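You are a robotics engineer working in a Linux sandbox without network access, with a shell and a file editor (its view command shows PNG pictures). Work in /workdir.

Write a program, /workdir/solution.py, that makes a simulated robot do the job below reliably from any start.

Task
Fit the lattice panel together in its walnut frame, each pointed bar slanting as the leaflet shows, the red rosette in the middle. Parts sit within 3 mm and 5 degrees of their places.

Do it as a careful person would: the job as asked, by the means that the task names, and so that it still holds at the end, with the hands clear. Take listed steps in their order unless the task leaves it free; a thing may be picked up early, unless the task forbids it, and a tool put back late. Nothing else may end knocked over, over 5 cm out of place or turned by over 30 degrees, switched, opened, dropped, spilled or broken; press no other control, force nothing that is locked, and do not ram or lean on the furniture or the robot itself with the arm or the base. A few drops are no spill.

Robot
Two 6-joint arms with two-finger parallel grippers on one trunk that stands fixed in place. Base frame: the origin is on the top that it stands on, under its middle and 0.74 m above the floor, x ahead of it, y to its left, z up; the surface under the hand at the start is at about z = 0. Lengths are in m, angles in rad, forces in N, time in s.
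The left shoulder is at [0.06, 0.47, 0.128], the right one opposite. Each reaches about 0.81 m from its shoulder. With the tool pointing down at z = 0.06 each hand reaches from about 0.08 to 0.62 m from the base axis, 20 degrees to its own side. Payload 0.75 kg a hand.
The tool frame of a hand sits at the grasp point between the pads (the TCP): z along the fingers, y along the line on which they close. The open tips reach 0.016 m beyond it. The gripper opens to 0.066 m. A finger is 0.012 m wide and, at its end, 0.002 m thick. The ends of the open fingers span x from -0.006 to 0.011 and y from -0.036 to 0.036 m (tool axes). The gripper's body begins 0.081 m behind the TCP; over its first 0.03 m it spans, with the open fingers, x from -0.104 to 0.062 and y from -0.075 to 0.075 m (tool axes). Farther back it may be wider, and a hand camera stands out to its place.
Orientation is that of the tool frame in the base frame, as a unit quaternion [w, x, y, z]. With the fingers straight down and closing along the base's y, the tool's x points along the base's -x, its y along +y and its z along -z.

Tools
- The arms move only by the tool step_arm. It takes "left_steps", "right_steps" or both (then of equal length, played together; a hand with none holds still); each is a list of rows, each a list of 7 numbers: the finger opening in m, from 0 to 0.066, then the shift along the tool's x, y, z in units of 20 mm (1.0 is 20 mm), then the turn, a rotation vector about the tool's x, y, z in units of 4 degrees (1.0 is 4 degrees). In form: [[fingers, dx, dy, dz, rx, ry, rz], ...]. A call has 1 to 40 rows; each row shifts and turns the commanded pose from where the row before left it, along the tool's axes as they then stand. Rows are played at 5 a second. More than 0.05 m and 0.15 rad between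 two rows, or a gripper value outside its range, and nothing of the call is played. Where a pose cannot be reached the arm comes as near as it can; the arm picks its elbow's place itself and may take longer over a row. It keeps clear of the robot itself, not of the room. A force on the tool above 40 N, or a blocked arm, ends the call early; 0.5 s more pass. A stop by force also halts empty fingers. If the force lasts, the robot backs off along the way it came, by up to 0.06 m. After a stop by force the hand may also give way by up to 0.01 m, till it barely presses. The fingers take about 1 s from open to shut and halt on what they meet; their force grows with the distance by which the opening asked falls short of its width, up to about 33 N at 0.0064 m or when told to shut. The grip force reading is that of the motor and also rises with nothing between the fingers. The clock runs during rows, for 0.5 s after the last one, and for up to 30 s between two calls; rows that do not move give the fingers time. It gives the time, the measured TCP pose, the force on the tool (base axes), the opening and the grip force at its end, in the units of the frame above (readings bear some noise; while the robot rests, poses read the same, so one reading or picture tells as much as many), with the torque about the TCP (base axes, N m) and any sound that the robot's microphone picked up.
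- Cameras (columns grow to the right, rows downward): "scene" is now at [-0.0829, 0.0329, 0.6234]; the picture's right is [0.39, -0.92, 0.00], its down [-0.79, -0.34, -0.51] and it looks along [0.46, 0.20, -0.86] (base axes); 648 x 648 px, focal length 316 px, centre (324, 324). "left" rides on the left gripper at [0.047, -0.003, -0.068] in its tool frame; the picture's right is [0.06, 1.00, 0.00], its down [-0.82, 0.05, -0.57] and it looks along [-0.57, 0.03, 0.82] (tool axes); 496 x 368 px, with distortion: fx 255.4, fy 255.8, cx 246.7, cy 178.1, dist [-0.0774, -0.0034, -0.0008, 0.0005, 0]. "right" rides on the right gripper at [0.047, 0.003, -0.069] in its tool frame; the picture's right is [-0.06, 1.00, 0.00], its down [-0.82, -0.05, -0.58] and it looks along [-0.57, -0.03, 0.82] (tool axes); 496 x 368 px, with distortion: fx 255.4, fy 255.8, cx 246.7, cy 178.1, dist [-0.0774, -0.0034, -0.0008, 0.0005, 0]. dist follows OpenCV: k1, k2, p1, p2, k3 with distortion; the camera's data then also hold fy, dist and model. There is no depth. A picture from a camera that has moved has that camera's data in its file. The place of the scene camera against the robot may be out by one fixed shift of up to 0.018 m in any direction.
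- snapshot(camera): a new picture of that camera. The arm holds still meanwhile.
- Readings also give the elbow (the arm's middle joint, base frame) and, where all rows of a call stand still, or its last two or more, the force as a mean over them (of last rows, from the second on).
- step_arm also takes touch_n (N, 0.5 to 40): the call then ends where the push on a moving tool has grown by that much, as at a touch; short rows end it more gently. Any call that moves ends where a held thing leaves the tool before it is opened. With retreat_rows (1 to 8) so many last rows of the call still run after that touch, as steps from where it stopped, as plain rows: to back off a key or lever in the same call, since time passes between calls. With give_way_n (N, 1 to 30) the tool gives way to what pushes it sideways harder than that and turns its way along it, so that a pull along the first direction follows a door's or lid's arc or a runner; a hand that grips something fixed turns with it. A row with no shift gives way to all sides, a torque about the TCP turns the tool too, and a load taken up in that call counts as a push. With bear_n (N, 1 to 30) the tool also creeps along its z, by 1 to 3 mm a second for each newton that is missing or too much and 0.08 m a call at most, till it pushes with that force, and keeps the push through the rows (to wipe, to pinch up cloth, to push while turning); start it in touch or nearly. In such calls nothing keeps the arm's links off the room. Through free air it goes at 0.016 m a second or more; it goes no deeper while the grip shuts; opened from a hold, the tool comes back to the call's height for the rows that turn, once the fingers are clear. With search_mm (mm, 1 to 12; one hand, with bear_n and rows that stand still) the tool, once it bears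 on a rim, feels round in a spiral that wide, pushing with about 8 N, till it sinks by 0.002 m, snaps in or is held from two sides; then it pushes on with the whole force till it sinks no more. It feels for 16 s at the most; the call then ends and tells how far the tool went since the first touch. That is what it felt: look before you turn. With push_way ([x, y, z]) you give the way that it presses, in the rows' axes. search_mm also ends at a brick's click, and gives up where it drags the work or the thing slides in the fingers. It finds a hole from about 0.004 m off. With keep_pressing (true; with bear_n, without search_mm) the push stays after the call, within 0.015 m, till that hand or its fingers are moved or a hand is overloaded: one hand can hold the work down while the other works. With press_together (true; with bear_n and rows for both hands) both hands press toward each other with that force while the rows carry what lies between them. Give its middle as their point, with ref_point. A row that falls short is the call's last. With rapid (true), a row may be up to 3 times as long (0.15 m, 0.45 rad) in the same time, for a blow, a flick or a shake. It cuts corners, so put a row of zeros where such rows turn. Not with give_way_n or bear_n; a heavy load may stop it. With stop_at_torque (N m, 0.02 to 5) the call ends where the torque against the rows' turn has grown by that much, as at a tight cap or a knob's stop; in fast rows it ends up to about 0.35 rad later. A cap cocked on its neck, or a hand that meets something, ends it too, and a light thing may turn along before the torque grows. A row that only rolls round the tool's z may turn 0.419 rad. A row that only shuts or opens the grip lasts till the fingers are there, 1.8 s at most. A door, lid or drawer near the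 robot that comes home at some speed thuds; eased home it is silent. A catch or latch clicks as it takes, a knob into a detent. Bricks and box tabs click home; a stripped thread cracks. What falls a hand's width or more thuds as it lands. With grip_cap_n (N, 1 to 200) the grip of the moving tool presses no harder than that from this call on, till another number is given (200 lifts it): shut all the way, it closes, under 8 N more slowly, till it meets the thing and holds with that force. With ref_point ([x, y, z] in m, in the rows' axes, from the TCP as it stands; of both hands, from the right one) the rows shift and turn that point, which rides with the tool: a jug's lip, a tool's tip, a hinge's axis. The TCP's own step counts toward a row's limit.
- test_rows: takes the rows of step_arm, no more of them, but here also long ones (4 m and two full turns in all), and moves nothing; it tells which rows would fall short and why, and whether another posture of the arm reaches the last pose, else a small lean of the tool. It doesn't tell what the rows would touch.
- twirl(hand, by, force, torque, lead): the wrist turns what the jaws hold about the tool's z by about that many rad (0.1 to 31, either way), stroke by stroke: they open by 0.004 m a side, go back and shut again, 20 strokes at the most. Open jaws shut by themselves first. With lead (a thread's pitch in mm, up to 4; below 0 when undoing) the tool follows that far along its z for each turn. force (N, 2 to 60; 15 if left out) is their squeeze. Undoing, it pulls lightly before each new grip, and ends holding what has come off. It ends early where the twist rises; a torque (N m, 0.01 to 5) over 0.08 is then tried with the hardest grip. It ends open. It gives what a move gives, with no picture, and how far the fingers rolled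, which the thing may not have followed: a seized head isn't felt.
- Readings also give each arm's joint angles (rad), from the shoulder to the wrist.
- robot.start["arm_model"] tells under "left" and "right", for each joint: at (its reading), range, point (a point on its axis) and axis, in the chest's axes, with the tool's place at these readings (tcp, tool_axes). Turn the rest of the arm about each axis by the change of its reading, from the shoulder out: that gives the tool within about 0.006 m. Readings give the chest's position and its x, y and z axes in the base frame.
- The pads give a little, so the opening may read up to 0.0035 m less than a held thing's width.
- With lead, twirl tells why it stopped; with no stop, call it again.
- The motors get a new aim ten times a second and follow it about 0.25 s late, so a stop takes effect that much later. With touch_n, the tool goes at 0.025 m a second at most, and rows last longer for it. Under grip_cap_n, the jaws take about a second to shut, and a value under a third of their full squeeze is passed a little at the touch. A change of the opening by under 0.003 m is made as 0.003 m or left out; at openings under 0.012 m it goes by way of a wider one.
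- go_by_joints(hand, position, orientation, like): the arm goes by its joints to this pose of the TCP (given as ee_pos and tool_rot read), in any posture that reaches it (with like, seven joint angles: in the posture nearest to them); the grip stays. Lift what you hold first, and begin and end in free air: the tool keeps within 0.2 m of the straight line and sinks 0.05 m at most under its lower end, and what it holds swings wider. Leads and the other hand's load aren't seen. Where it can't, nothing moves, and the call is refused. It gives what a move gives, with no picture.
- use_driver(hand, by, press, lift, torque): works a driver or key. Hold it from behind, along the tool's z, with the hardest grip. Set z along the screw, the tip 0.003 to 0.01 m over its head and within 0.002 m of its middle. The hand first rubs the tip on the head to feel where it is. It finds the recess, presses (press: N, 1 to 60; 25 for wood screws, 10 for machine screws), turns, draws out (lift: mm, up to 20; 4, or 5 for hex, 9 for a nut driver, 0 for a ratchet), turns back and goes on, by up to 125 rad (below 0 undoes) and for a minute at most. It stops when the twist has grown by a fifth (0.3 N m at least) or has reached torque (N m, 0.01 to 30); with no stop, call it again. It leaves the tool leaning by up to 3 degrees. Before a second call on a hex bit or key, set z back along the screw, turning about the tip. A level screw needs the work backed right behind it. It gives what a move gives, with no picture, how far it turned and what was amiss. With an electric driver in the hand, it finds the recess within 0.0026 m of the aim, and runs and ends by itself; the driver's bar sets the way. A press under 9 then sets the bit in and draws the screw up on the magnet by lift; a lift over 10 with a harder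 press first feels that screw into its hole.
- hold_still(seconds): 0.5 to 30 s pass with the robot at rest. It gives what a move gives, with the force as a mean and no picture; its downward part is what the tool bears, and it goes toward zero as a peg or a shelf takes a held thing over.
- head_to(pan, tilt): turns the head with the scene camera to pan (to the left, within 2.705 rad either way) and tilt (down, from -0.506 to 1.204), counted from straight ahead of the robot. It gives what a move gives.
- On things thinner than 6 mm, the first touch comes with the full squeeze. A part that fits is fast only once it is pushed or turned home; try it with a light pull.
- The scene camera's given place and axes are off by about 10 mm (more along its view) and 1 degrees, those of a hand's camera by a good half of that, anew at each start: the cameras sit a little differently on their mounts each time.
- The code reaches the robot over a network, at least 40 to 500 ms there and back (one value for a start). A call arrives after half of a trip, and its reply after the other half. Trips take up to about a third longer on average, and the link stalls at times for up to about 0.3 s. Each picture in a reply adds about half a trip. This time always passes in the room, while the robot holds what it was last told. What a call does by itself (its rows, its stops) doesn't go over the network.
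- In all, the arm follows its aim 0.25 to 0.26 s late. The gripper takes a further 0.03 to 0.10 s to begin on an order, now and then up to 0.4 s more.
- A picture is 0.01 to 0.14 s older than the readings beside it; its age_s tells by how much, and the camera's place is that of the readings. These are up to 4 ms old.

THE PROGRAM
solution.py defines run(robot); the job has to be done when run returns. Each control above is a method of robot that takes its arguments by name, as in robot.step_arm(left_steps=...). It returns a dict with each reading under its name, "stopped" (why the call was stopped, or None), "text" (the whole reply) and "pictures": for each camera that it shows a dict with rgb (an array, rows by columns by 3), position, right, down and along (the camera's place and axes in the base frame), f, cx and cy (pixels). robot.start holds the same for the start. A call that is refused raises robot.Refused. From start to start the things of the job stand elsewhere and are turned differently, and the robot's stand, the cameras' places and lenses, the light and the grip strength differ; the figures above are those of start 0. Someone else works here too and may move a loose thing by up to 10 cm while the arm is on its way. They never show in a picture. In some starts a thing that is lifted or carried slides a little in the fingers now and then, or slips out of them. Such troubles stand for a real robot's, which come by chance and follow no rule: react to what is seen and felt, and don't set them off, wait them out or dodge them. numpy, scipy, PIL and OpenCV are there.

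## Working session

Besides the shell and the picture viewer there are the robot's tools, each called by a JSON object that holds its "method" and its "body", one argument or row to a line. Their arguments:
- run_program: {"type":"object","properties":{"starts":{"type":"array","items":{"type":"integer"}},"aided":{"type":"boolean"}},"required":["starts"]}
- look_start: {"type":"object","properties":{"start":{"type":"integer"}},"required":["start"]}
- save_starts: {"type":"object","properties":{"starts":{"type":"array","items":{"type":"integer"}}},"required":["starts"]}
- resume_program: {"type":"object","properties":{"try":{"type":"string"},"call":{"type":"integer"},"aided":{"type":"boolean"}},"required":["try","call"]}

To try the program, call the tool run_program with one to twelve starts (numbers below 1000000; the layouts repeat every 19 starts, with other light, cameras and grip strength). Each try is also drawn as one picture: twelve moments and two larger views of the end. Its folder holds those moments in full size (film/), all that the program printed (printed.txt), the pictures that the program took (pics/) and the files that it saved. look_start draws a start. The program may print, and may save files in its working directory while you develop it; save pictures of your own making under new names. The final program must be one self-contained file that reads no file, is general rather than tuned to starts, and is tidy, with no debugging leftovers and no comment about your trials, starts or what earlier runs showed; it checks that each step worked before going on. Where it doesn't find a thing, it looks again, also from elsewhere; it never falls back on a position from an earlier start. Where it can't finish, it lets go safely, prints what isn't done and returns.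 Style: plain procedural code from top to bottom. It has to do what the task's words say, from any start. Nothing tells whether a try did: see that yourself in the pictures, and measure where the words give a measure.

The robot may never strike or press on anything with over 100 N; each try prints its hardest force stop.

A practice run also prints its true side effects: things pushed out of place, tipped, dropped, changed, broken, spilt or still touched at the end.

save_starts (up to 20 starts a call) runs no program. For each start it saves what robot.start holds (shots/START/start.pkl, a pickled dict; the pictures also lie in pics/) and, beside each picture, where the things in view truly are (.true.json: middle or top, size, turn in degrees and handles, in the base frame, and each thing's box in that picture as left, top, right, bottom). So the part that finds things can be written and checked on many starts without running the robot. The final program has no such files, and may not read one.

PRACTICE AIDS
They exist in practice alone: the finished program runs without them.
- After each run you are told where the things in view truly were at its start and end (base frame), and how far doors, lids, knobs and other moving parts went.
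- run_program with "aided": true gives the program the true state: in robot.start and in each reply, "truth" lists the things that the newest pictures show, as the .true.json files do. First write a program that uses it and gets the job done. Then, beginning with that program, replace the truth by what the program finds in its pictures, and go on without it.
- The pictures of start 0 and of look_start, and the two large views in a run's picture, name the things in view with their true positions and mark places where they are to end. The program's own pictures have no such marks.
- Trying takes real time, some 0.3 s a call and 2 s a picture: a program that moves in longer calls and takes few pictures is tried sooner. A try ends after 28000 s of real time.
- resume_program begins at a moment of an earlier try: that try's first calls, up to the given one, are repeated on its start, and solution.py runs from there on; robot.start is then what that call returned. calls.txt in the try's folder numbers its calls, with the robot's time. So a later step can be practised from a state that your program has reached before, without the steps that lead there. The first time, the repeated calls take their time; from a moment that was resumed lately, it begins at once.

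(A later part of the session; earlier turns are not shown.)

```bash
cd /workdir; ls runs; cut -c1-230 runs/013_start0/printed.txt | grep -v '^$' | head -230
```

```text
002_start3
003_start3
004_start22
004_start3
005_start0
005_start11
005_start12
006_start0
006_start16
006_start3
007_start16
007_start3
008_start16
008_start3
008_start8
009_start3
010_start16
010_start3
011_start16
011_start3
012_start17
012_start18
013_start0
013_start5
  11 adjust [1, 0] worst 0.6 0.1
  14 adjust [2, 0] worst 0.9 0.4
  16 adjust [3, 0] worst 1.1 0.5
  20 adjust [4, 0] worst 1.2 0.5
  23 adjust [5, 0] worst 1.1 0.7
  25 adjust [6, 0] worst 1.1 0.7
  30 adjust [7, 0] worst 1.1 0.8
  37 adjust [7, 1] worst 1.1 0.8
  39 adjust [7, 2] worst 1.1 0.7
  40 adjust [7, 3] worst 1.1 0.9
  43 adjust [7, 4] worst 1.3 1.2
  45 adjust [7, 5] worst 1.3 1.2
  46 adjust [7, 6] worst 1.3 1.4
  49 adjust [7, 7] worst 1.3 1.4
  58 shifts [array([ 0.4,  0.1, -0.5, -0. , -0.1, -0. ]), array([ 0.1,  0.1, -0.1, -0. , -0. ,  0. ]), array([ 0.1, -0. , -0.1,  0. , -0. ,  0. ])]
  58 slants 6 [[4.099999904632568, 5.199999809265137, -3.700000047683716], [-4.300000190734863, -0.4000000059604645, -5.199999809265137], [-3.0, 4.699999809265137, 2.700000047683716]] ['strip', 'strip', 'strip', 'strip', 'bar', 'b
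  58 move lower [374.5 375.5] -> [32.  0.] left pitch 0 cost 0.5 direct 0.5
  67 locate strip [-3.2 -0.9 -0.4  0.   0.  -0.4] support 0.98 met 186
  67 notch 0.10 0.95 [180]
  67 move lower [320.5 426.5] -> [32.  0.] left pitch 0 cost 0.0 direct 0.0
  69 locate strip [ 0.1  0.  -0.2  0.   0.  -1.5] support 0.99 met 187
  69 notch -0.00 0.89 [180]
  69 move lower [554.5 453.5] -> [32.  0.] left pitch 0 cost 0.0 direct 0.0
  72 locate strip [ 3.4 -0.8 -0.3  0.   0.   1. ] support 0.85 met 150
  72 notch -0.20 0.06 [0]
  72 move lower [227.5 636.5] -> [32.  0.] left pitch -12 cost 0.8 direct 0.8
  76 locate strip [-3.5 -1.8 -0.2  0.   0.   1.1] support 0.94 met 206
  76 notch 1.08 0.03 [0]
  78 locate lower [0.1 0.  0.2 0.  0.  0. ] support 0.99 met 157
  80 at grasp [ 0.2  1.7  0.4  0.1 -0.3 -0.1] [1.1, 1.6, 2.1]
  81 width 6.7
  82 held [-1.  -0.2  0.5 -0.3  0.7  0.1] support 0.85 met 106 width 6.7
  87    feet [ 4.4 -4.  40.7] [ 4.5 -4.2 47.5] slid [-0.   0.3  0.8  0.1  0.  -0.2] frame [ 0.2 -0.2 -0.2  0.  -0.1 -0. ] sup 0.93 0.98 F [-3.3, 2.5, 0.9] n 7 true [ 5.3 -3.7 43.7] tilt 2
  87   hover
  88    feet [-2.7 -5.  24.5] [-2.3 -5.2 37. ] slid [-0.   0.   0.1 -0.1  0.  -0. ] frame [-0.4 -0.1  0.2  0.  -0.  -0. ] sup 0.90 0.99 F [2.1, -0.3, 1.9] n 8 true [-1.2 -5.5 30.7] tilt 3
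  90    feet [-2.  -0.6 22.5] [-1.7 -0.5 34. ] slid [-0.   0.  -0.1 -0.1 -0.  -0. ] frame [ 0.1 -0.1 -0.1 -0.  -0.   0. ] sup 0.91 0.98 F [5.8, -3.3, -2.0] n 9 true [-1.2 -0.4 28.7] tilt 3
  90   lead
  96    feet [-2.4 -0.1 11.7] [-1.6  1.4 28.4] slid [ 0.2  0.1 -0.1  0.  -0.  -0.1] frame [ 0.1  0.2 -0.  -0.1  0.1  0. ] sup 0.87 0.98 F [5.4, -5.0, -2.5] n 10 true [-1.   0.6 20.7] tilt 5
  96   home
  98    feet [ 0.3  0.2 12.7] [ 0.6  2.4 21.9] slid [-0.2  0.   0.1  0.  -0.  -0. ] frame [-0.1  0.1  0.1 -0.  -0.   0.1] sup 0.88 1.00 F [-5.2, 2.5, 0.1] n 11 true [ 1.1  1.2 17.7] tilt 2
  98   trail
 104    feet [ 0.4 -0.4 12.8] [ 0.4  0.4 14.2] slid [-0.  -0.2  0.4  0.2  0.3  0.2] frame [-0.   0.7 -0.8  0.2 -0.2  0.1] sup 0.88 1.00 F [-3.7, 2.8, 0.0] n 12 true [ 1.   0.2 12.7] tilt 0
 104   RETRY
 106    feet [ 0.9  0.1 36.8] [ 1.   2.9 36.7] slid [-0.  -0.1  0.  -0.2  0.1  0. ] frame [-0.8  1.   0.5 -0.1  0.1  0. ] sup 0.88 0.99 F [-0.3, 0.1, -3.8] n 13 true [ 1.3  2.2 36.7] tilt 1
 106   hover
 107    feet [-2.8 -0.8 24.5] [-2.5  0.9 35.8] slid [ 0.   0.1  0.   0.2 -0.  -0. ] frame [-0.   0.2  0.1 -0.   0.1 -0. ] sup 0.90 0.99 F [6.4, -5.3, -1.0] n 14 true [-2.2 -0.2 30.7] tilt 3
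 108    feet [-1.6  0.4 22.3] [-1.2  0.8 34.1] slid [-0.   0.1  0.1  0.1  0.1 -0. ] frame [ 0.1 -0.  -0.1  0.  -0.1  0. ] sup 0.89 0.99 F [5.4, -5.0, -1.2] n 15 true [-0.   0.4 27.7] tilt 3
 108   lead
 115    feet [-1.6 -0.6 12.7] [-0.9 -0.6 29. ] slid [ 0.   0.1 -0.1 -0.2 -0.1 -0.1] frame [ 0.   0.   0.  -0.1  0.1 -0. ] sup 0.87 0.98 F [4.4, -5.1, -0.4] n 16 true [-0.2 -0.6 20.7] tilt 4
 115   home
 117    feet [ 0.4  0.6 13.9] [ 0.6  1.  22.8] slid [-0.   0.1 -0.   0.1 -0.1 -0. ] frame [-0.1  1.5  0.1  0.  -0.1  0.3] sup 0.87 0.98 F [-4.5, 3.3, 0.3] n 17 true [ 0.4  0.2 18.7] tilt 2
 117   trail
 122    feet [ 2.7  0.5 15.1] [ 2.7  0.7 14.7] slid [-0.   0.   0.1  0.1  0.1 -0. ] frame [-0.3  0.4 -0.4  0.  -0.1  0.1] sup 0.88 1.00 F [-4.6, 5.0, 1.5] n 18 true [ 2.6  0.8 14.7] tilt 1
 122   RETRY
 124    feet [ 5.4  2.9 40.3] [ 5.4  2.6 38.3] slid [-0.  -0.2  0.  -0.4  0.2  0.1] frame [ 0.2 -0.2  0.3  0.   0.  -0. ] sup 0.93 0.99 F [-1.0, 0.5, -4.5] n 19 true [ 4.9  2.3 39.7] tilt 1
 124   hover
 126    feet [-0.6 -0.  24.8] [-0.4  0.2 35.1] slid [ 0.   0.   0.1 -0.1 -0.1 -0. ] frame [-0.3 -0.   0.2  0.  -0.1  0. ] sup 0.89 0.98 F [0.9, -1.5, 1.9] n 20 true [-0.6  0.4 29.7] tilt 3
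 127    feet [-1.4  0.6 22.7] [-1.1  0.1 34.1] slid [-0.   0.  -0.1 -0.   0.  -0. ] frame [-0.1  0.   0.1  0.   0.  -0. ] sup 0.91 0.98 F [-0.2, -1.5, 1.6] n 21 true [-0.6  0.4 28.7] tilt 3
 127   lead
 133    feet [-2.9 -0.  11.7] [-2.1 -0.3 28.8] slid [ 0.   0.2  0.1  0.2  0.  -0.1] frame [ 0.3  0.1 -0.1 -0.1  0.   0. ] sup 0.87 0.98 F [5.8, -3.9, -1.4] n 22 true [-1.8 -0.3 19.7] tilt 5
 133   home
 135    feet [ 0.3  0.1 11.9] [ 0.6  0.1 22.5] slid [ 0.   0.  -0.3  0.1 -0.3 -0. ] frame [-0.2  0.4 -0.   0.   0.1  0.1] sup 0.88 0.99 F [-3.4, 1.6, 0.1] n 23 true [ 1.4  0.  17.7] tilt 3
 135   trail
 141    feet [ 0.3 -0.1 11.1] [ 0.3  0.3 13.3] slid [-0.1 -0.1  0.5  0.1  0.5  0.1] frame [-0.   0.7 -0.6  0.2 -0.3  0.3] sup 0.88 1.00 F [-3.6, 2.4, 0.3] n 24 true [ 0.4  0.2 11.7] tilt 0
 141   down
 143    feet [ 0.2 -0.4  2.8] [0.2 0.2 5.1] slid [-0.   0.   0.   0.1  0.2 -0. ] frame [-0.3  0.2 -0.2  0.2  0.2  0. ] sup 0.83 1.00 F [0.9, -0.8, 2.2] n 25 true [0.4 0.2 2.7] tilt 1
 145   after ['0.98', '0.93']
 153 survey [338.3 204.3] ['strip', 'strip', 'strip', 'bar', 'bar', 'bar', 'bar', 'bar', 'bar', 'bar', 'bar', 'rosette']
 153 move lower [374.5 375.5] -> [-32.   0.] left pitch 0 cost 0.5 direct 0.5
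 161 locate strip [-3.3 -0.7 -0.2  0.   0.  -0.4] support 0.98 met 184
 161 notch 0.60 0.93 [180]
 161 move lower [320.5 426.5] -> [-32.   0.] left pitch 0 cost 0.0 direct 0.0
 163 locate strip [ 0.  -0.1 -0.2  0.   0.  -1.5] support 0.98 met 185
 163 notch 0.00 0.94 [180]
 163 move lower [551.5 453.5] -> [-32.   0.] left pitch 0 cost 0.0 direct 0.0
 166 locate strip [-0.1 -2.2 -0.3  0.   0.   1. ] support 0.92 met 163
 166 notch 0.91 0.01 [0]
 168 locate lower [-0.2 -0.1  0.2  0.   0.   0. ] support 0.99 met 139
 171 at grasp [-1.1 -0.4  0.9  0.   0.1 -0.2] [1.0, 0.3, 2.1]
 172 width 6.7
 173 held [-0.2  0.4  1.3  0.1  0.7 -0.3] support 0.85 met 117 width 6.7
 179    feet [ 0.4  0.4 42.9] [ 0.6 -1.3 51.8] slid [ 0.1  0.   0.1  0.  -0.4 -0. ] frame [-0.1  0.3 -0.2 -0.  -0.2 -0.4] sup 0.78 0.98 F [-0.8, 1.5, 1.4] n 32 true [ 0.8  0.5 47.7] tilt 3
 179   hover
 181    feet [-2.5 -2.5 24.8] [-2.1 -3.7 37.8] slid [-0.  -0.   0.4 -0.   0.3 -0. ] frame [-0.2 -0.  -0.1 -0.  -0.  -0. ] sup 0.76 0.96 F [-0.1, -1.6, 1.8] n 33 true [-1.8 -2.  31.7] tilt 4
 182    feet [-0.8  0.1 21.7] [-0.5  0.8 33.2] slid [ 0.   0.1  0.2  0.3  0.  -0. ] frame [ 0.   0.1 -0.1  0.1  0.   0. ] sup 0.80 0.95 F [0.6, 0.6, 2.0] n 34 true [-0.2  0.8 26.7] tilt 3
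 182   lead
 188    feet [-1.5 -0.3 11.2] [-0.8  0.2 28. ] slid [-0.   0.  -0.   0.2  0.  -0. ] frame [ 0.6 -0.3  0.2 -0.1 -0.  -0.1] sup 0.77 0.93 F [4.2, -4.5, -1.5] n 35 true [-0.4 -0.2 19.7] tilt 5
 188   home
 190    feet [ 0.  -0.  11.1] [ 0.4  0.7 22.5] slid [-0.1 -0.   0.2 -0.1  0.2 -0. ] frame [-0.7  1.5  0.1  0.  -0.  -0. ] sup 0.75 0.94 F [-2.8, 2.4, 0.0] n 36 true [ 0.8  0.5 16.7] tilt 3
 190   trail
 196    feet [-0.7 -0.3  9.1] [-0.5 -0.3 17.4] slid [-0.5 -0.1  3.8 -0.3  2.8  0. ] frame [-1.2  2.2 -0.1 -0.  -0.  -0.1] sup 0.76 0.93 F [-2.1, 3.0, 1.4] n 37 true [0.8 0.5 8.7] tilt 1
 196   RETRY
 198    feet [-0.2  1.6 35.5] [-0.2  2.5 33.1] slid [ 0.8 -0.1 -3.7  0.  -2.9  0.1] frame [-0.5  1.9 -0.1  0.1  0.2  0.1] sup 0.85 0.98 F [-1.2, 0.4, -4.1] n 38 true [ 0.2  2.7 33.7] tilt 1
 198   hover
 199    feet [-1.6 -0.2 25.3] [-1.3  0.2 35.5] slid [-0.   0.  -0.2  0.1 -0.1 -0. ] frame [-0.1 -0.1 -0.  -0.  -0.1  0. ] sup 0.82 0.96 F [4.4, -4.3, -2.0] n 39 true [-1.2  1.  30.7] tilt 3
 200    feet [-2.  -0.7 23.6] [-1.7 -0.2 35.3] slid [ 0.   0.  -0.  -0.1 -0.1 -0. ] frame [-0.1  0.1 -0.  -0.  -0.  -0. ] sup 0.81 0.96 F [3.3, -3.2, -0.8] n 40 true [-1.4 -0.  29.7] tilt 3
 200   lead
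 207    feet [-0.7 -0.1 10.7] [ 0.2  0.3 28.5] slid [-0.1  0.1  0.1  0.1  0.1 -0.1] frame [-0.1 -0.   0.3 -0.  -0.   0.1] sup 0.78 0.92 F [4.7, -2.8, -3.5] n 41 true [ 0.8  0.5 19.7] tilt 5
 207   home
 209    feet [ 0.9 -0.  10.9] [ 1. -0. 15.] slid [ 0.6 -0.  -2.7  0.4 -2.2  0.1] frame [-1.3  3.  -0.4  0.  -0.   0.1] sup 0.73 0.94 F [-2.7, 2.5, -1.0] n 42 true [ 0.6 -0.4 15.7] tilt 3
 209   trail
 215    feet [-0.7 -0.2  6.6] [-0.2  1.3 20.3] slid [-0.8  0.2  5.  -0.4  3.9 -0.2] frame [-1.4  2.7  0.2 -0.   0.   0.1] sup 0.67 0.94 F [-1.9, 2.9, -0.3] n 43 true [ 1.   1.5 10.7] tilt 2
 215   RETRY
 218    feet [ 1.   0.9 30.1] [ 1.2  2.3 38.2] slid [ 0.3 -0.1 -1.6 -0.2 -1.3  0.1] frame [-1.2  2.1  0.1 -0.   0.   0.2] sup 0.81 0.96 F [-0.3, 0.1, -5.0] n 44 true [ 1.2  2.5 33.7] tilt 2
 218   hover
 219    feet [-1.1  0.7 22.9] [-0.8  0.3 33.8] slid [ 0.1  0.  -0.4  0.1 -0.3  0. ] frame [ 0.3 -0.1 -0.1  0.1  0.1 -0. ] sup 0.79 0.98 F [0.3, -0.3, 2.2] n 45 true [-1.2  1.  27.7] tilt 3
 219   lead
 225    feet [-1.5 -0.  13. ] [-1.3  0.1 22.3] slid [ 0.7 -0.1 -3.3  0.6 -2.5  0.1] frame [-0.1  0.1  0.3 -0.1 -0.1  0.1] sup 0.74 0.94 F [4.2, -4.7, -2.1] n 46 true [-2.4  0.2 20.7] tilt 5
 225   home
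 227    feet [ 0.4 -0.1 14.1] [ 1.  0. 30.] slid [-0.4  0.2  2.5  0.   1.8 -0.1] frame [-0.3 -0.2 -0.5  0.  -0.   0. ] sup 0.80 0.95 F [4.4, -4.8, -0.9] n 47 true [ 0.8  0.5 22.7] tilt 5
 227   trail
 233    feet [ 0.4  0.2 11.7] [ 0.4  0.4 13.4] slid [-0.1 -0.1  0.8 -0.3  0.5  0. ] frame [-0.9  2.5  0.3  0.   0.1  0.1] sup 0.76 0.96 F [-2.5, 3.9, -0.6] n 48 true [ 0.2 -0.2 12.7] tilt 1
 233   down
 235    feet [ 1.8 -0.2  5.1] [ 2.  -0.2 -3. ] slid [ 1.  -0.1 -2.7  0.1 -2.8  0.1] frame [-0.4  0.3 -0.  -0.1 -0.1  0.1] sup 0.64 0.88 F [2.4, -1.2, 3.4] n 49 true [ 0.2 -0.2  3.7] tilt 1
 238   after ['0.98', '0.97', '0.99']
 238 move upper [371.2 374.8] -> [ 0. 32.] left pitch 0 cost 0.0 direct 0.0
 242 locate upper [ 0.2 -0.1  0.2  0.   0.   0. ] support 0.99 met 131
 244 locate upper [-0.2  0.  -0.1  0.   0.  -0. ] support 0.99 met 139
 246 at grasp [ 0.5 -0.4 -0.7 -0.1  0.   0.1] [0.5, -0.1, 3.4]
 247 width 6.7
 248 held [-0.6  0.3 -0.6  0.4  0.4 -0.2] support 0.87 met 121 width 6.7
 256    feet [ 0.3 -2.4 41. ] [ 0.3 -3.6 40.7] slid [ 0.1 -0.3 -3.7 -0.3 -3.5  0.2] frame [-0.1  0.4 -0.1  0.  -0.  -0.1] sup 0.71 0.92 F [1.5, -0.1, 2.6] n 54 true [ 1.4 -3.6 45.7] tilt 177
 256   hover
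 257    feet [-2.4  2.3 20.9] [-2.1  2.6 32.3] slid [ 0.7 -0.  -1.2  0.2 -0.3  0. ] frame [-0.   0.2 -0.1  0.   0.1  0. ] sup 0.72 0.88 F [-6.5, 2.5, -1.1] n 55 true [-1.3  2.2 31.7] tilt 173
 259    feet [-2.6  1.4 21.2] [-1.7  2.  39.7] slid [-0.6  0.1  2.3 -0.   1.8 -0.1] frame [-0.2 -0.2  0.2 -0.1 -0.1 -0. ] sup 0.67 0.89 F [-5.5, 3.6, -0.6] n 56 true [-0.4  2.  33.7] tilt 173
 260    feet [-0.1 -1.7 23.6] [ 0.8 -1.8 42.4] slid [ 0.2  0.3  4.2  0.1  2.2 -0.2] frame [ 0.1  0.  -0.3  0.  -0.  -0. ] sup 0.68 0.88 F [6.2, -2.6, -1.9] n 57 true [ 1.9 -1.6 31.7] tilt 175
 260   lead
 267    feet [-3.5  0.3 10.5] [-3.   0.4 24. ] slid [-0.  -0.1 -2.8 -0.1 -1.3  0. ] frame [-0.   0.4  0.2 -0.   0.   0.2] sup 0.58 0.85 F [-5.7, 2.4, -0.1] n 58 true [-1.8  0.2 18.7] tilt 175
 267   home
 269    feet [ 0.5  0.2 11.4] [ 0.6  1.3 18.4] slid [ 0.6 -0.1 -1.2 -0.4 -1.3  0.1] frame [ 0.2  0.3  0.  -0.   0.   0. ] sup 0.58 0.84 F [-6.2, 3.2, -1.5] n 59 true [ 1.6  1.5 17.7] tilt 176
 269   trail
 275    feet [ 1.5 -0.4 10.6] [1.5 1.2 7.3] slid [ 0.3 -0.1 -1.5  0.  -1.1  0.1] frame [-0.1  0.2 -0.1 -0.  -0.   0.1] sup 0.50 0.85 F [6.0, -3.4, -1.5] n 60 true [ 0.6  1.7 13.7] tilt 178
 275   down
 280   after ['0.94', '0.59', '0.31', '0.67']
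 280 move upper [320.5 426.4] -> [  0. -32.] left pitch 0 cost 0.0 direct 0.0
 286 locate upper [-0.3  0.2  0.3  0.   0.   0. ] support 0.97 met 129
 288 locate upper [ 0.3 -0.1 -0.1  0.   0.  -0. ] support 0.99 met 139
 290 at grasp [ 0.3  0.4  0.2 -0.1  0.1  0.3] [1.7, 0.6, 1.9]
 291 width 6.7
 292 held [-1.   0.   0.7  0.4  0.8  0. ] support 0.92 met 119 width 6.7
 299    feet [ 2.   1.9 35.5] [ 2.2  1.4 44.9] slid [ 0.1  0.1  0.3  0.1 -0.6 -0.1] frame [ 0.1 -0.6 -0.1  0.2  0.1 -0. ] sup 0.91 0.86 F [1.4, 0.3, 2.4] n 66 true [ 2.2  1.7 39.7] tilt 177
 299   hover
 301    feet [-0.7  0.4 22.4] [-0.6  0.  25.9] slid [ 0.  -0.2 -3.1 -0.5 -2.7  0.1] frame [-0.1  0.2  0.1  0.  -0.  -0. ] sup 0.75 0.84 F [1.0, -0.7, 1.9] n 67 true [-0.2  0.2 27.7] tilt 176
 301   lead
 307    feet [-2.5  1.   9.9] [-1.7  1.1 27. ] slid [ 1.1 -0.  -0.3 -0.4 -0.2 -0. ] frame [-0.  -0.3 -0.2 -0.   0.1 -0.1] sup 0.64 0.80 F [-6.4, 2.7, 0.0] n 68 true [-1.9  1.6 21.7] tilt 172
 307   home
 309    feet [0.7 0.8 6.6] [ 1.   1.  17.1] slid [-0.1 -0.1 -1.9 -0.1 -0.6  0. ] frame [ 0.  -0.1 -0.3 -0.1  0.   0. ] sup 0.46 0.81 F [1.2, -0.4, 1.5] n 69 true [ 0.8 -0.  16.7] tilt 173
 309   trail
 315   RETRY
 318    feet [-1.   0.3 20.1] [-0.4  3.1 35.8] slid [-0.7  0.3  6.3  0.3  3.9 -0.1] frame [-1.   2.   0.3  0.1 -0.1  0.5] sup 0.79 0.84 F [-0.7, 0.5, -4.9] n 71 true [ 1.   1.  26.7] tilt 175
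 318   hover
 319    feet [-1.2  0.8 17.2] [ 0.2  0.9 40.3] slid [ 0.4  0.1  3.5  0.1  3.3 -0.1] frame [-0.2  0.2 -0.   0.1 -0.   0. ] sup 0.72 0.82 F [7.3, -4.7, -1.8] n 72 true [ 0.8 -0.  24.7] tilt 177
 321    feet [-1.9  0.4 25. ] [-1.9  1.6 25.1] slid [-0.2  0.  -3.7  0.3 -3.5  0. ] frame [ 0.3  0.1  0.1 -0.   0.   0. ] sup 0.89 0.84 F [7.9, -4.2, -0.9] n 73 true [-1.1  0.4 24.7] tilt 180
 322    feet [-2.5  2.7 25.1] [-2.5  1.2 26.7] slid [-0.1 -0.2 -4.1 -0.1 -3.1  0.1] frame [-0.  -0.2  0.2 -0.   0.  -0. ] sup 0.73 0.85 F [-5.6, 4.7, -0.1] n 74 true [-1.9  1.6 29.7] tilt 177
 322   lead
 329    feet [-1.4  0.4 11.8] [-0.7 -0.1 28.3] slid [ 1.2 -0.1 -0.8 -0.3 -0.4  0. ] frame [ 0.1 -0.  -0.1 -0.   0.  -0.1] sup 0.62 0.80 F [-7.9, 4.0, -0.7] n 75 true [-0.2  0.2 24.7] tilt 172
 329   home
 331    feet [ 0.1  0.6 10.8] [ 1.4  0.5 33. ] slid [-0.7  0.4  4.3  0.4  3.2 -0.2] frame [ 0.5 -0.8 -0.2  0.1  0.  -0.2] sup 0.81 0.81 F [6.6, -3.7, -0.6] n 76 true [ 1.8 -0.2 21.7] tilt 173
 331   trail
 338    feet [1.2 0.4 8. ] [ 1.2  1.  11. ] slid [ 0.6  0.3  0.7 -0.   0.9 -0.3] frame [ 0.6 -1.1 -0.  -0.2  0.  -0.2] sup 0.55 0.82 F [4.1, -2.8, -1.8] n 77 true [ 0.8 -0.   8.7] tilt 180
 338   down
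 340    feet [0.8 0.3 5.5] [0.8 0.3 7. ] slid [-0.4  0.   1.3  0.   0.3  0. ] frame [-0.  -0.1 -0.1  0.   0.  -0. ] sup 0.56 0.84 F [1.1, 0.6, 5.7] n 78 true [ 0.8 -0.   5.7] tilt 179
 343   after ['0.94', '0.89', '0.69', '0.97', '0.66']
 343 move rosette [302.5 513.5] -> [0. 0.] left pitch 0 cost 0.0 direct 0.0
 346 locate rosette [-2.1 -0.9 -1.4  0.   0.   0. ] support 0.82 met 75
 347 locate rosette [-0.3 -0.5 -0.6  0.   0.   0. ] support 0.85 met 92
 349 at grasp [-0.1  0.9 -0.1  0.2  0.2 -0.1] [1.1, -0.6, 2.7]
 350 width 53.2
 352 held [ 0.3  0.1  0.3 -0.9 -0.9 -0. ] support 0.73 met 88 width 53.2
 356    feet [ 2.3  0.6 35.2] [ 2.7  0.5 40.8] slid [ 0.  -0.   0.2  0.1 -0.3 -0.1] frame [ 0.4  0.   0.  -0.  -0.1  0.1] sup 0.59 0.88 F [-5.0, 4.1, -1.7] n 83 true [ 5.8  0.1 39.7] tilt 9
 356   hover
 357    feet [-0.7 -3.5 24.9] [-0.2 -3.7 31.2] slid [ 0.2 -0.2  0.3 -0.1 -0.5 -0. ] frame [-0.2  0.3 -0.  -0.  -0.  -0. ] sup 0.62 0.90 F [1.4, -1.1, 2.3] n 84 true [ 3.  -2.9 29.7] tilt 11
 358    feet [-0.2  0.7 21.3] [ 0.3  0.6 27.6] slid [ 0.2  0.1  0.2  0.2 -0.4 -0.1] frame [-0.1 -0.3 -0.1  0.   0.   0. ] sup 0.57 0.91 F [6.1, -5.0, -2.1] n 85 true [ 3.1  0.7 25.7] tilt 11
 360    feet [-2.3 -0.5 22.4] [-1.7 -0.4 29.4] slid [-0.3  0.  -0.5  0.1  0.6 -0.1] frame [ 0.3  0.3 -0.1  0.  -0.  -0. ] sup 0.55 0.88 F [5.2, -4.4, -2.0] n 86 true [ 1.4 -0.3 27.7] tilt 12
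 360   lead
 362    feet [-1.   0.3 12.3] [-0.4  0.3 19.3] slid [-0.3  0.1 -0.4  0.3  0.6  0. ] frame [ 0.  0. -0.  0.  0. -0.] sup 0.54 0.91 F [1.1, 0.3, 2.2] n 87 true [ 3.6 -0.1 17.7] tilt 11
 362   home
 366    feet [-1.3  0.4 11.5] [-0.1  0.5 21.2] slid [-0.  -0.1  0.   0.3  0.  -0.1] frame [-0.1  0.3  0.2  0.   0.   0. ] sup 0.54 0.91 F [3.1, -4.4, 1.4] n 88 true [ 4.5  0.4 17.7] tilt 15
 366   trail
 374    feet [-0.5  0.8  9.2] [-0.5  1.   9.2] slid [ 0.2  0.1  0.1 -0.6  0.2 -0.1] frame [-0.6  2.2 -0.  -0.  -0.   0.1] sup 0.53 0.95 F [-4.6, 3.8, -0.3] n 89 true [ 0.8  0.5 11.7] tilt 1
 374   down
 376    feet [-0.5  0.9  5.6] [-0.5  1.2  5.5] slid [-0.  -0.  -0.   0.1 -0.  -0.1] frame [-0.2 -0.1 -0.   0.   0.  -0.1] sup 0.49 0.95 F [1.7, -1.6, 3.2] n 90 true [0.3 1.4 7.7] tilt 1
 379   after ['0.98', '0.66', '0.83', '0.81', '0.81', '0.37']
 379 move bar [146. 192.] -> [64. 64.] left pitch 0 cost 0.0 direct 0.0
 381 locate bar [ 0.2  0.2 -0.2  0.   0.   2. ] support 0.97 met 73
 382 locate bar [0.2 0.2 0.  0.  0.  0.1] support 0.98 met 92
 384 at grasp [-1.  -1.1  0.7 -0.   0.  -0.2] [-0.2, -1.8, 3.0]
 386 width 6.7
 387 held [-1.9 -0.   1.2 -0.2 -0.7 -0.3] support 0.77 met 79 width 6.7
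 392    feet [-4.8  0.2 45.5] [-4.5  0.2 52.6] slid [ 0.   0.  -0.6 -0.1 -2.2 -0. ] frame [ 0.6  0.1 -0.5  0.1 -0.5  0.2] sup 0.77 0.86 F [-0.1, -0.2, 3.3] n 95 true [-4.   0.7 49.7] tilt 8
 392   hover
 394    feet [-2.5 -0.3 23.2] [-1.6 -0.1 34.5] slid [-0.5  0.1  0.5  0.2  1.9 -0.1] frame [ 0.1  0.  -0.2 -0.2 -0.3  0.1] sup 0.70 0.80 F [2.0, -0.2, 2.2] n 96 true [ 0.1 -0.2 28.7] tilt 10
 394   lead
 396    feet [-0.7  0.  12. ] [-0.1 -0.2 21.8] slid [ 0.1 -0.   0.2 -0.1 -0.2  0. ] frame [-0.   0.6 -0.1 -0.   0.4 -0.4] sup 0.67 0.70 F [1.9, -0.3, 3.7] n 97 true [ 0.6 -1.1 16.7] tilt 9
 396   home
 398    feet [-0.5  0.5 11.5] [ 0.2  0.4 21.8] slid [-0.1  0.  -0.   0.2  0.  -0. ] frame [-0.1  0.  -0.1 -0.1 -0.2  0. ] sup 0.67 0.71 F [6.9, -3.8, -1.5] n 98 true [ 1.5 -0.5 16.7] tilt 9
 398   trail
 404   RETRY
 406    feet [ 1.3 -0.1 28.8] [ 1.3  1.7 27.6] slid [ 0.6  0.   0.5  0.1 -0.1  0.1] frame [-1.7  1.2  0.   0.4 -0.   1. ] sup 0.71 0.87 F [-0.7, 0.9, -4.0] n 100 true [ 2.6  1.4 27.7] tilt 1
 406   hover
 408    feet [-2.8 -0.  21.1] [-2.2  0.3 30.9] slid [-0.3 -0.  -0.6 -0.   0.6 -0.1] frame [ 0.2  0.1  0.4 -0.2  0.1 -0. ] sup 0.76 0.88 F [5.9, -1.6, -1.8] n 101 true [ 0.4  1.2 25.7] tilt 8
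 409    feet [-0.6  1.2 21.2] [-0.   1.4 31.2] slid [ 0.1 -0.  -0.2 -0.1  0.6 -0. ] frame [ 0.1  0.1  0.1 -0.1  0.1 -0.1] sup 0.75 0.88 F [-0.4, -2.5, -3.6] n 102 true [ 2.1  2.2 26.7] tilt 8
 410    feet [ 0.6  0.4 20.7] [ 1.5  0.  32.7] slid [ 1.3 -0.  -0.1 -0.   2.2  0. ] frame [-0.2  0.2  0.1  0.   0.  -0.1] sup 0.74 0.85 F [-5.6, 2.2, -0.5] n 103 true [ 3.2  0.5 26.7] tilt 7
 410   lead
 412    feet [-3.1 -1.4 14.3] [-2.9 -1.6 20.9] slid [-0.9  0.   0.5 -0.  -2.3 -0. ] frame [ 0.2  0.1  0.  -0.   0.1 -0. ] sup 0.73 0.79 F [-0.2, 0.5, 2.0] n 104 true [-1.6 -1.3 17.7] tilt 5
 412   home
 414    feet [-1.8 -0.4 15.8] [-1.3  0.2 24.1] slid [-0.   0.  -0.1 -0.   0.2 -0. ] frame [ 0.  -0.1 -0.1 -0.  -0.1  0.1] sup 0.72 0.80 F [6.6, -3.0, -1.4] n 105 true [ 0.1 -0.2 19.7] tilt 6
 414   trail
 420    feet [ 0.6 -1.1 16. ] [ 0.6 -1.2 14.4] slid [-0.3 -0.1  0.4 -0.1 -1.2  0.2] frame [ 0.3 -0.1 -0.4  0.1  0.1 -0. ] sup 0.59 0.78 F [-5.5, 3.8, 0.5] n 106 true [ 1.5 -0.5 14.7] tilt 0
 420   RETRY
 422    feet [ 0.2 -1.8 39. ] [ 0.2 -1.5 39.1] slid [ 0.   0.  -0.8 -0.   1.6 -0.1] frame [-0.4 -0.3  0.3 -0.  -0.   0.1] sup 0.75 0.91 F [0.5, 1.1, -3.8] n 107 true [ 1.5 -0.5 39.7] tilt 0
 422   hover
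 424    feet [-4.4 -0.8 26.8] [-4.1 -0.4 34. ] slid [-0.6  0.   0.3  0.  -1.4 -0. ] frame [ 0.2  0.1  0.   0.  -0.3  0.1] sup 0.78 0.85 F [6.4, -2.7, -2.2] n 108 true [-1.3  0.1 30.7] tilt 7
 425    feet [-2.   0.6 24. ] [-1.4  0.5 33.2] slid [-0.1 -0.   0.  -0.2 -0.2  0. ] frame [-0.3  0.2 -0.1 -0.1  0.1 -0.1] sup 0.70 0.83 F [6.6, -2.9, -1.3] n 109 true [ 1.3  1.7 28.7] tilt 8
 425   lead
 428    feet [-1.   0.4 11.5] [-0.4 -0.1 21.6] slid [ 0.  -0.  -0.2 -0.   0.4 -0. ] frame [ 0.3  0.3  0.2 -0.2  0.2 -0.2] sup 0.65 0.68 F [0.4, -1.0, 3.2] n 110 true [ 2.3 -0.  16.7] tilt 8
 428   home
 429    feet [-0.8  0.3 10.8] [ 0.  -0.1 22.5] slid [-0.2 -0.  -0.3 -0.2  0.4 -0. ] frame [-0.5  0.1  0.2 -0.  -0.1  0.1] sup 0.67 0.74 F [6.6, -5.4, -1.8] n 111 true [ 0.7 -0.  16.7] tilt 9
 429   trail
 436   RETRY
 438    feet [ 2.  -0.1 31.3] [ 2.   0.6 29.9] slid [ 0.6 -0.   0.8  0.1 -0.7  0.1] frame [-1.7  1.7 -0.   0.2  0.1  1.1] sup 0.76 0.87 F [-1.0, 0.5, -3.3] n 113 true [ 2.5  1.  30.7] tilt 1
 438   hover
 439    feet [-2.7 -0.8 23.4] [-2.2 -1.3 32.2] slid [-0.2 -0.1 -0.1 -0.6 -0.2 -0. ] frame [-0.   0.1 -0.2 -0.  -0.2  0.1] sup 0.76 0.83 F [6.2, -3.4, -1.5] n 114 true [-0.1 -0.6 27.7] tilt 8
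 439   lead
 442    feet [-0.5 -0.2 10.8] [ 0.4 -1.2 22.7] slid [ 0.5  0.  -0.5 -0.1  1.8 -0. ] frame [ 0.3  0.4 -0.3 -0.2  0.4 -0.3] sup 0.65 0.73 F [2.1, -0.1, 3.2] n 115 true [ 1.3 -0.9 16.7] tilt 9
 442   home
 443    feet [-0.2  0.3 11.4] [ 0.3  0.4 20.4] slid [-0.7 -0.   0.3  0.1 -1.7  0.1] frame [-0.8  1.   0.5  0.1 -0.1  0.3] sup 0.65 0.73 F [-2.4, -0.7, -0.9] n 116 true [ 1.9 -0.8 15.7] tilt 8
 443   trail
 450    feet [ 1.3  0.4 10.8] [1.3 1.2 9.5] slid [ 0.7 -0.   1.2  0.5 -1.3  0.1] frame [-0.1  1.5 -0.6  0.2 -0.1  0.5] sup 0.48 0.76 F [-3.1, 3.0, -0.2] n 117 true [1.4 0.1 8.7] tilt 2
 450   down
```

```bash
cd /workdir; cat t20.py t21.py replay.py
```

```text
import pickle,sys,os
exec(''.join(open('src/%s.py'%f).read() for f in 'a_vision b_find c_arm d_survey e_plan f_place x_debug'.split()))
name=sys.argv[1]; lo,hi=int(sys.argv[2]),int(sys.argv[3]); show=[int(x) for x in sys.argv[4:]]
D=pickle.load(open('data/%s.pkl'%name,'rb'))
PAD=np.array([0.003,0,0.010])
held=None
for i,d in enumerate(D):
    if not lo<=i<hi or d['caller'] not in('fetch','watch'): continue
    arm=d['arm']; v=make_view(d['pic'],arm['mat']); v['T']=d['T']; mask_fingers(v,d['tool'],arm['width'])
    job=dict(places=d['places'])
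    if d['caller']=='fetch':
        held=arm['held']
        b=dict(shape=SHAPES[arm['kind']],T=d['tool']@held,held=True,pivot=apply(inv(held),PAD),sigma=np.array([0.0015,0.0015,0.001,0.015,0.01,0.012*(arm['kind']!='rosette')]))
        e=fit(v,[b],(16,8,4,2,2)); held=first=inv(d['tool'])@b['T']
        print(i,'FETCH',arm['kind'],mm(twist_of(inv(arm['held'])@held)),'%.2f %.0f'%(b['support'],b['met']))
    elif held is not None:
        b=dict(shape=SHAPES[arm['kind']],T=d['tool']@held,held=True,pivot=apply(inv(held),PAD),sigma=np.array([0.0004,0.0002,0.0002,0.002,0.015,0.002*(arm['kind']!='rosette')]))
        bodies=panel(job,d['seen'])
        fit(v,bodies+fixed([b]),(12,6,3))
        e=fit(v,bodies+[b],(5,3,2)); held=inv(d['tool'])@b['T']
        off=feet(SORT[arm['kind']],inv(bodies[0]['T']@d['seat'])@b['T'])
        DBG['truth']=d['truth']; job['frame']=d['frame']; arm['held']=held
        print(i,'   ',mm(twist_of(inv(first)@held)),'%.2f'%b['support'],'panel',' '.join('%.2f'%x['support'] for x in bodies),'feet',off[0]*1e3,off[1]*1e3,true_feet(job,arm,d['seat']))
    else: continue
    if i in show: cv2.imwrite('v/w%d.png'%i,draw(v,e,2)[...,::-1])
import pickle,sys,os
exec(''.join(open('src/%s.py'%f).read() for f in 'a_vision b_find c_arm d_survey e_plan f_place x_debug'.split()))
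def notch(view,T):
    near = np.sign(apply(inv(T), view['T'][:3, 3])[1])
    xs = np.array([-0.032, 0.032])[:, None] + np.r_[-0.003:0.003:5j, -0.015, -0.012, 0.012, 0.015]
    out=[]
    for y, z in ((-0.002, 0.009), (0.004, -0.005)):
        uv=pixels(view, apply(T, np.stack(np.broadcast_arrays(xs, near * y, z), -1)))
        s=np.log(sample(view['rgb'],uv)[...,0]+8); m=sample(view['fingers'][...,None].astype(np.float32),uv)[...,0].max(1)
        out.append([None if mm_>0 else round(float(v),2) for v,mm_ in zip(np.minimum(s[:,5:7].mean(1),s[:,7:].mean(1))-s[:,:5].mean(1),m)])
    return out
for name in sys.argv[1:]:
  D=pickle.load(open('data/%s.pkl'%name,'rb'))
  for i,d in enumerate(D):
    if d['caller']!='locate' or SORT[d['part']['kind']]!='strip': continue
    arm=d['arm']; v=make_view(d['pic'],arm['mat']); v['T']=d['T']; mask_fingers(v,d['tool'],arm['width'])
    T=d['part']['T']
    found=find_things(v,'strip',T[:2,3],0.04,0.0015,0.4)
    P=min((P for _,P in found),key=lambda P:np.linalg.norm(P[:2,3]-T[:2,3]))
    body=dict(shape=SHAPES['upper'],T=P,sigma=np.array([0.008, 0.004, 0.0003, 0, 0, 0.06]))
    fit(v,[body],(18,9,4,2,2))
    t=min((t for t in d['truth'] if 'maple' in t['name']),key=lambda t:np.linalg.norm(t['centre'][:2]-P[:2,3]))
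    print(i,t['tilt'],mm(twist_of(inv(P)@body['T'])),'%.2f'%body['support'],'side %.0f'%(apply(inv(body['T']),v['T'][:3,3])[1]*1e3),notch(v,body['T']),(t['centre']-body['T'][:3,3])*1e3)
"""Replays a logged run with the code that made it and stores the inputs of every look."""
import sys, pickle, copy, os, io, contextlib
run_dir, code = sys.argv[1], sys.argv[2]
G = {}
exec(open(code).read(), G)
np = G['np']
start, LOG, _ = pickle.load(open(run_dir + '/log.pkl', 'rb'))
class Fake:
    Refused = Exception
    def __init__(s): s.start = start; s.k = 0
    def __getattr__(s, name):
        def call(**kw):
            n, k, r = LOG[s.k]; s.k += 1
            assert n == name, (n, name, s.k)
            if name == 'snapshot': s.last = r
            return r
        return call
fake = Fake()
out = []
G['save'] = lambda *a, **k: None
G['dump'] = lambda job: None
look0 = G['look']
def look(job, arm):
    v = look0(job, arm)
    f = sys._getframe(1)
    out.append(dict(caller=f.f_code.co_name, pic=fake.last['pictures'][arm['hand']], truth=fake.last.get('truth'), T=v['T'], tool=G['tool'](arm), arm={k: copy.deepcopy(x) for k, x in arm.items() if k != 'sightings'},
                    frame=job['frame'], seen=job.get('seen'), places=copy.deepcopy(job['places']), seat=f.f_locals.get('seat'), part=copy.deepcopy(f.f_locals.get('part')), time=G['DBG']['time']))
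    return v
G['look'] = look
with contextlib.redirect_stdout(io.StringIO()):
    try: G['run'](fake)
    except Exception as e: sys.stderr.write('stopped %r\n' % e)
print(len(out), fake.k, len(LOG))
pickle.dump(out, open('data/%s.pkl' % os.path.basename(run_dir), 'wb'))
```

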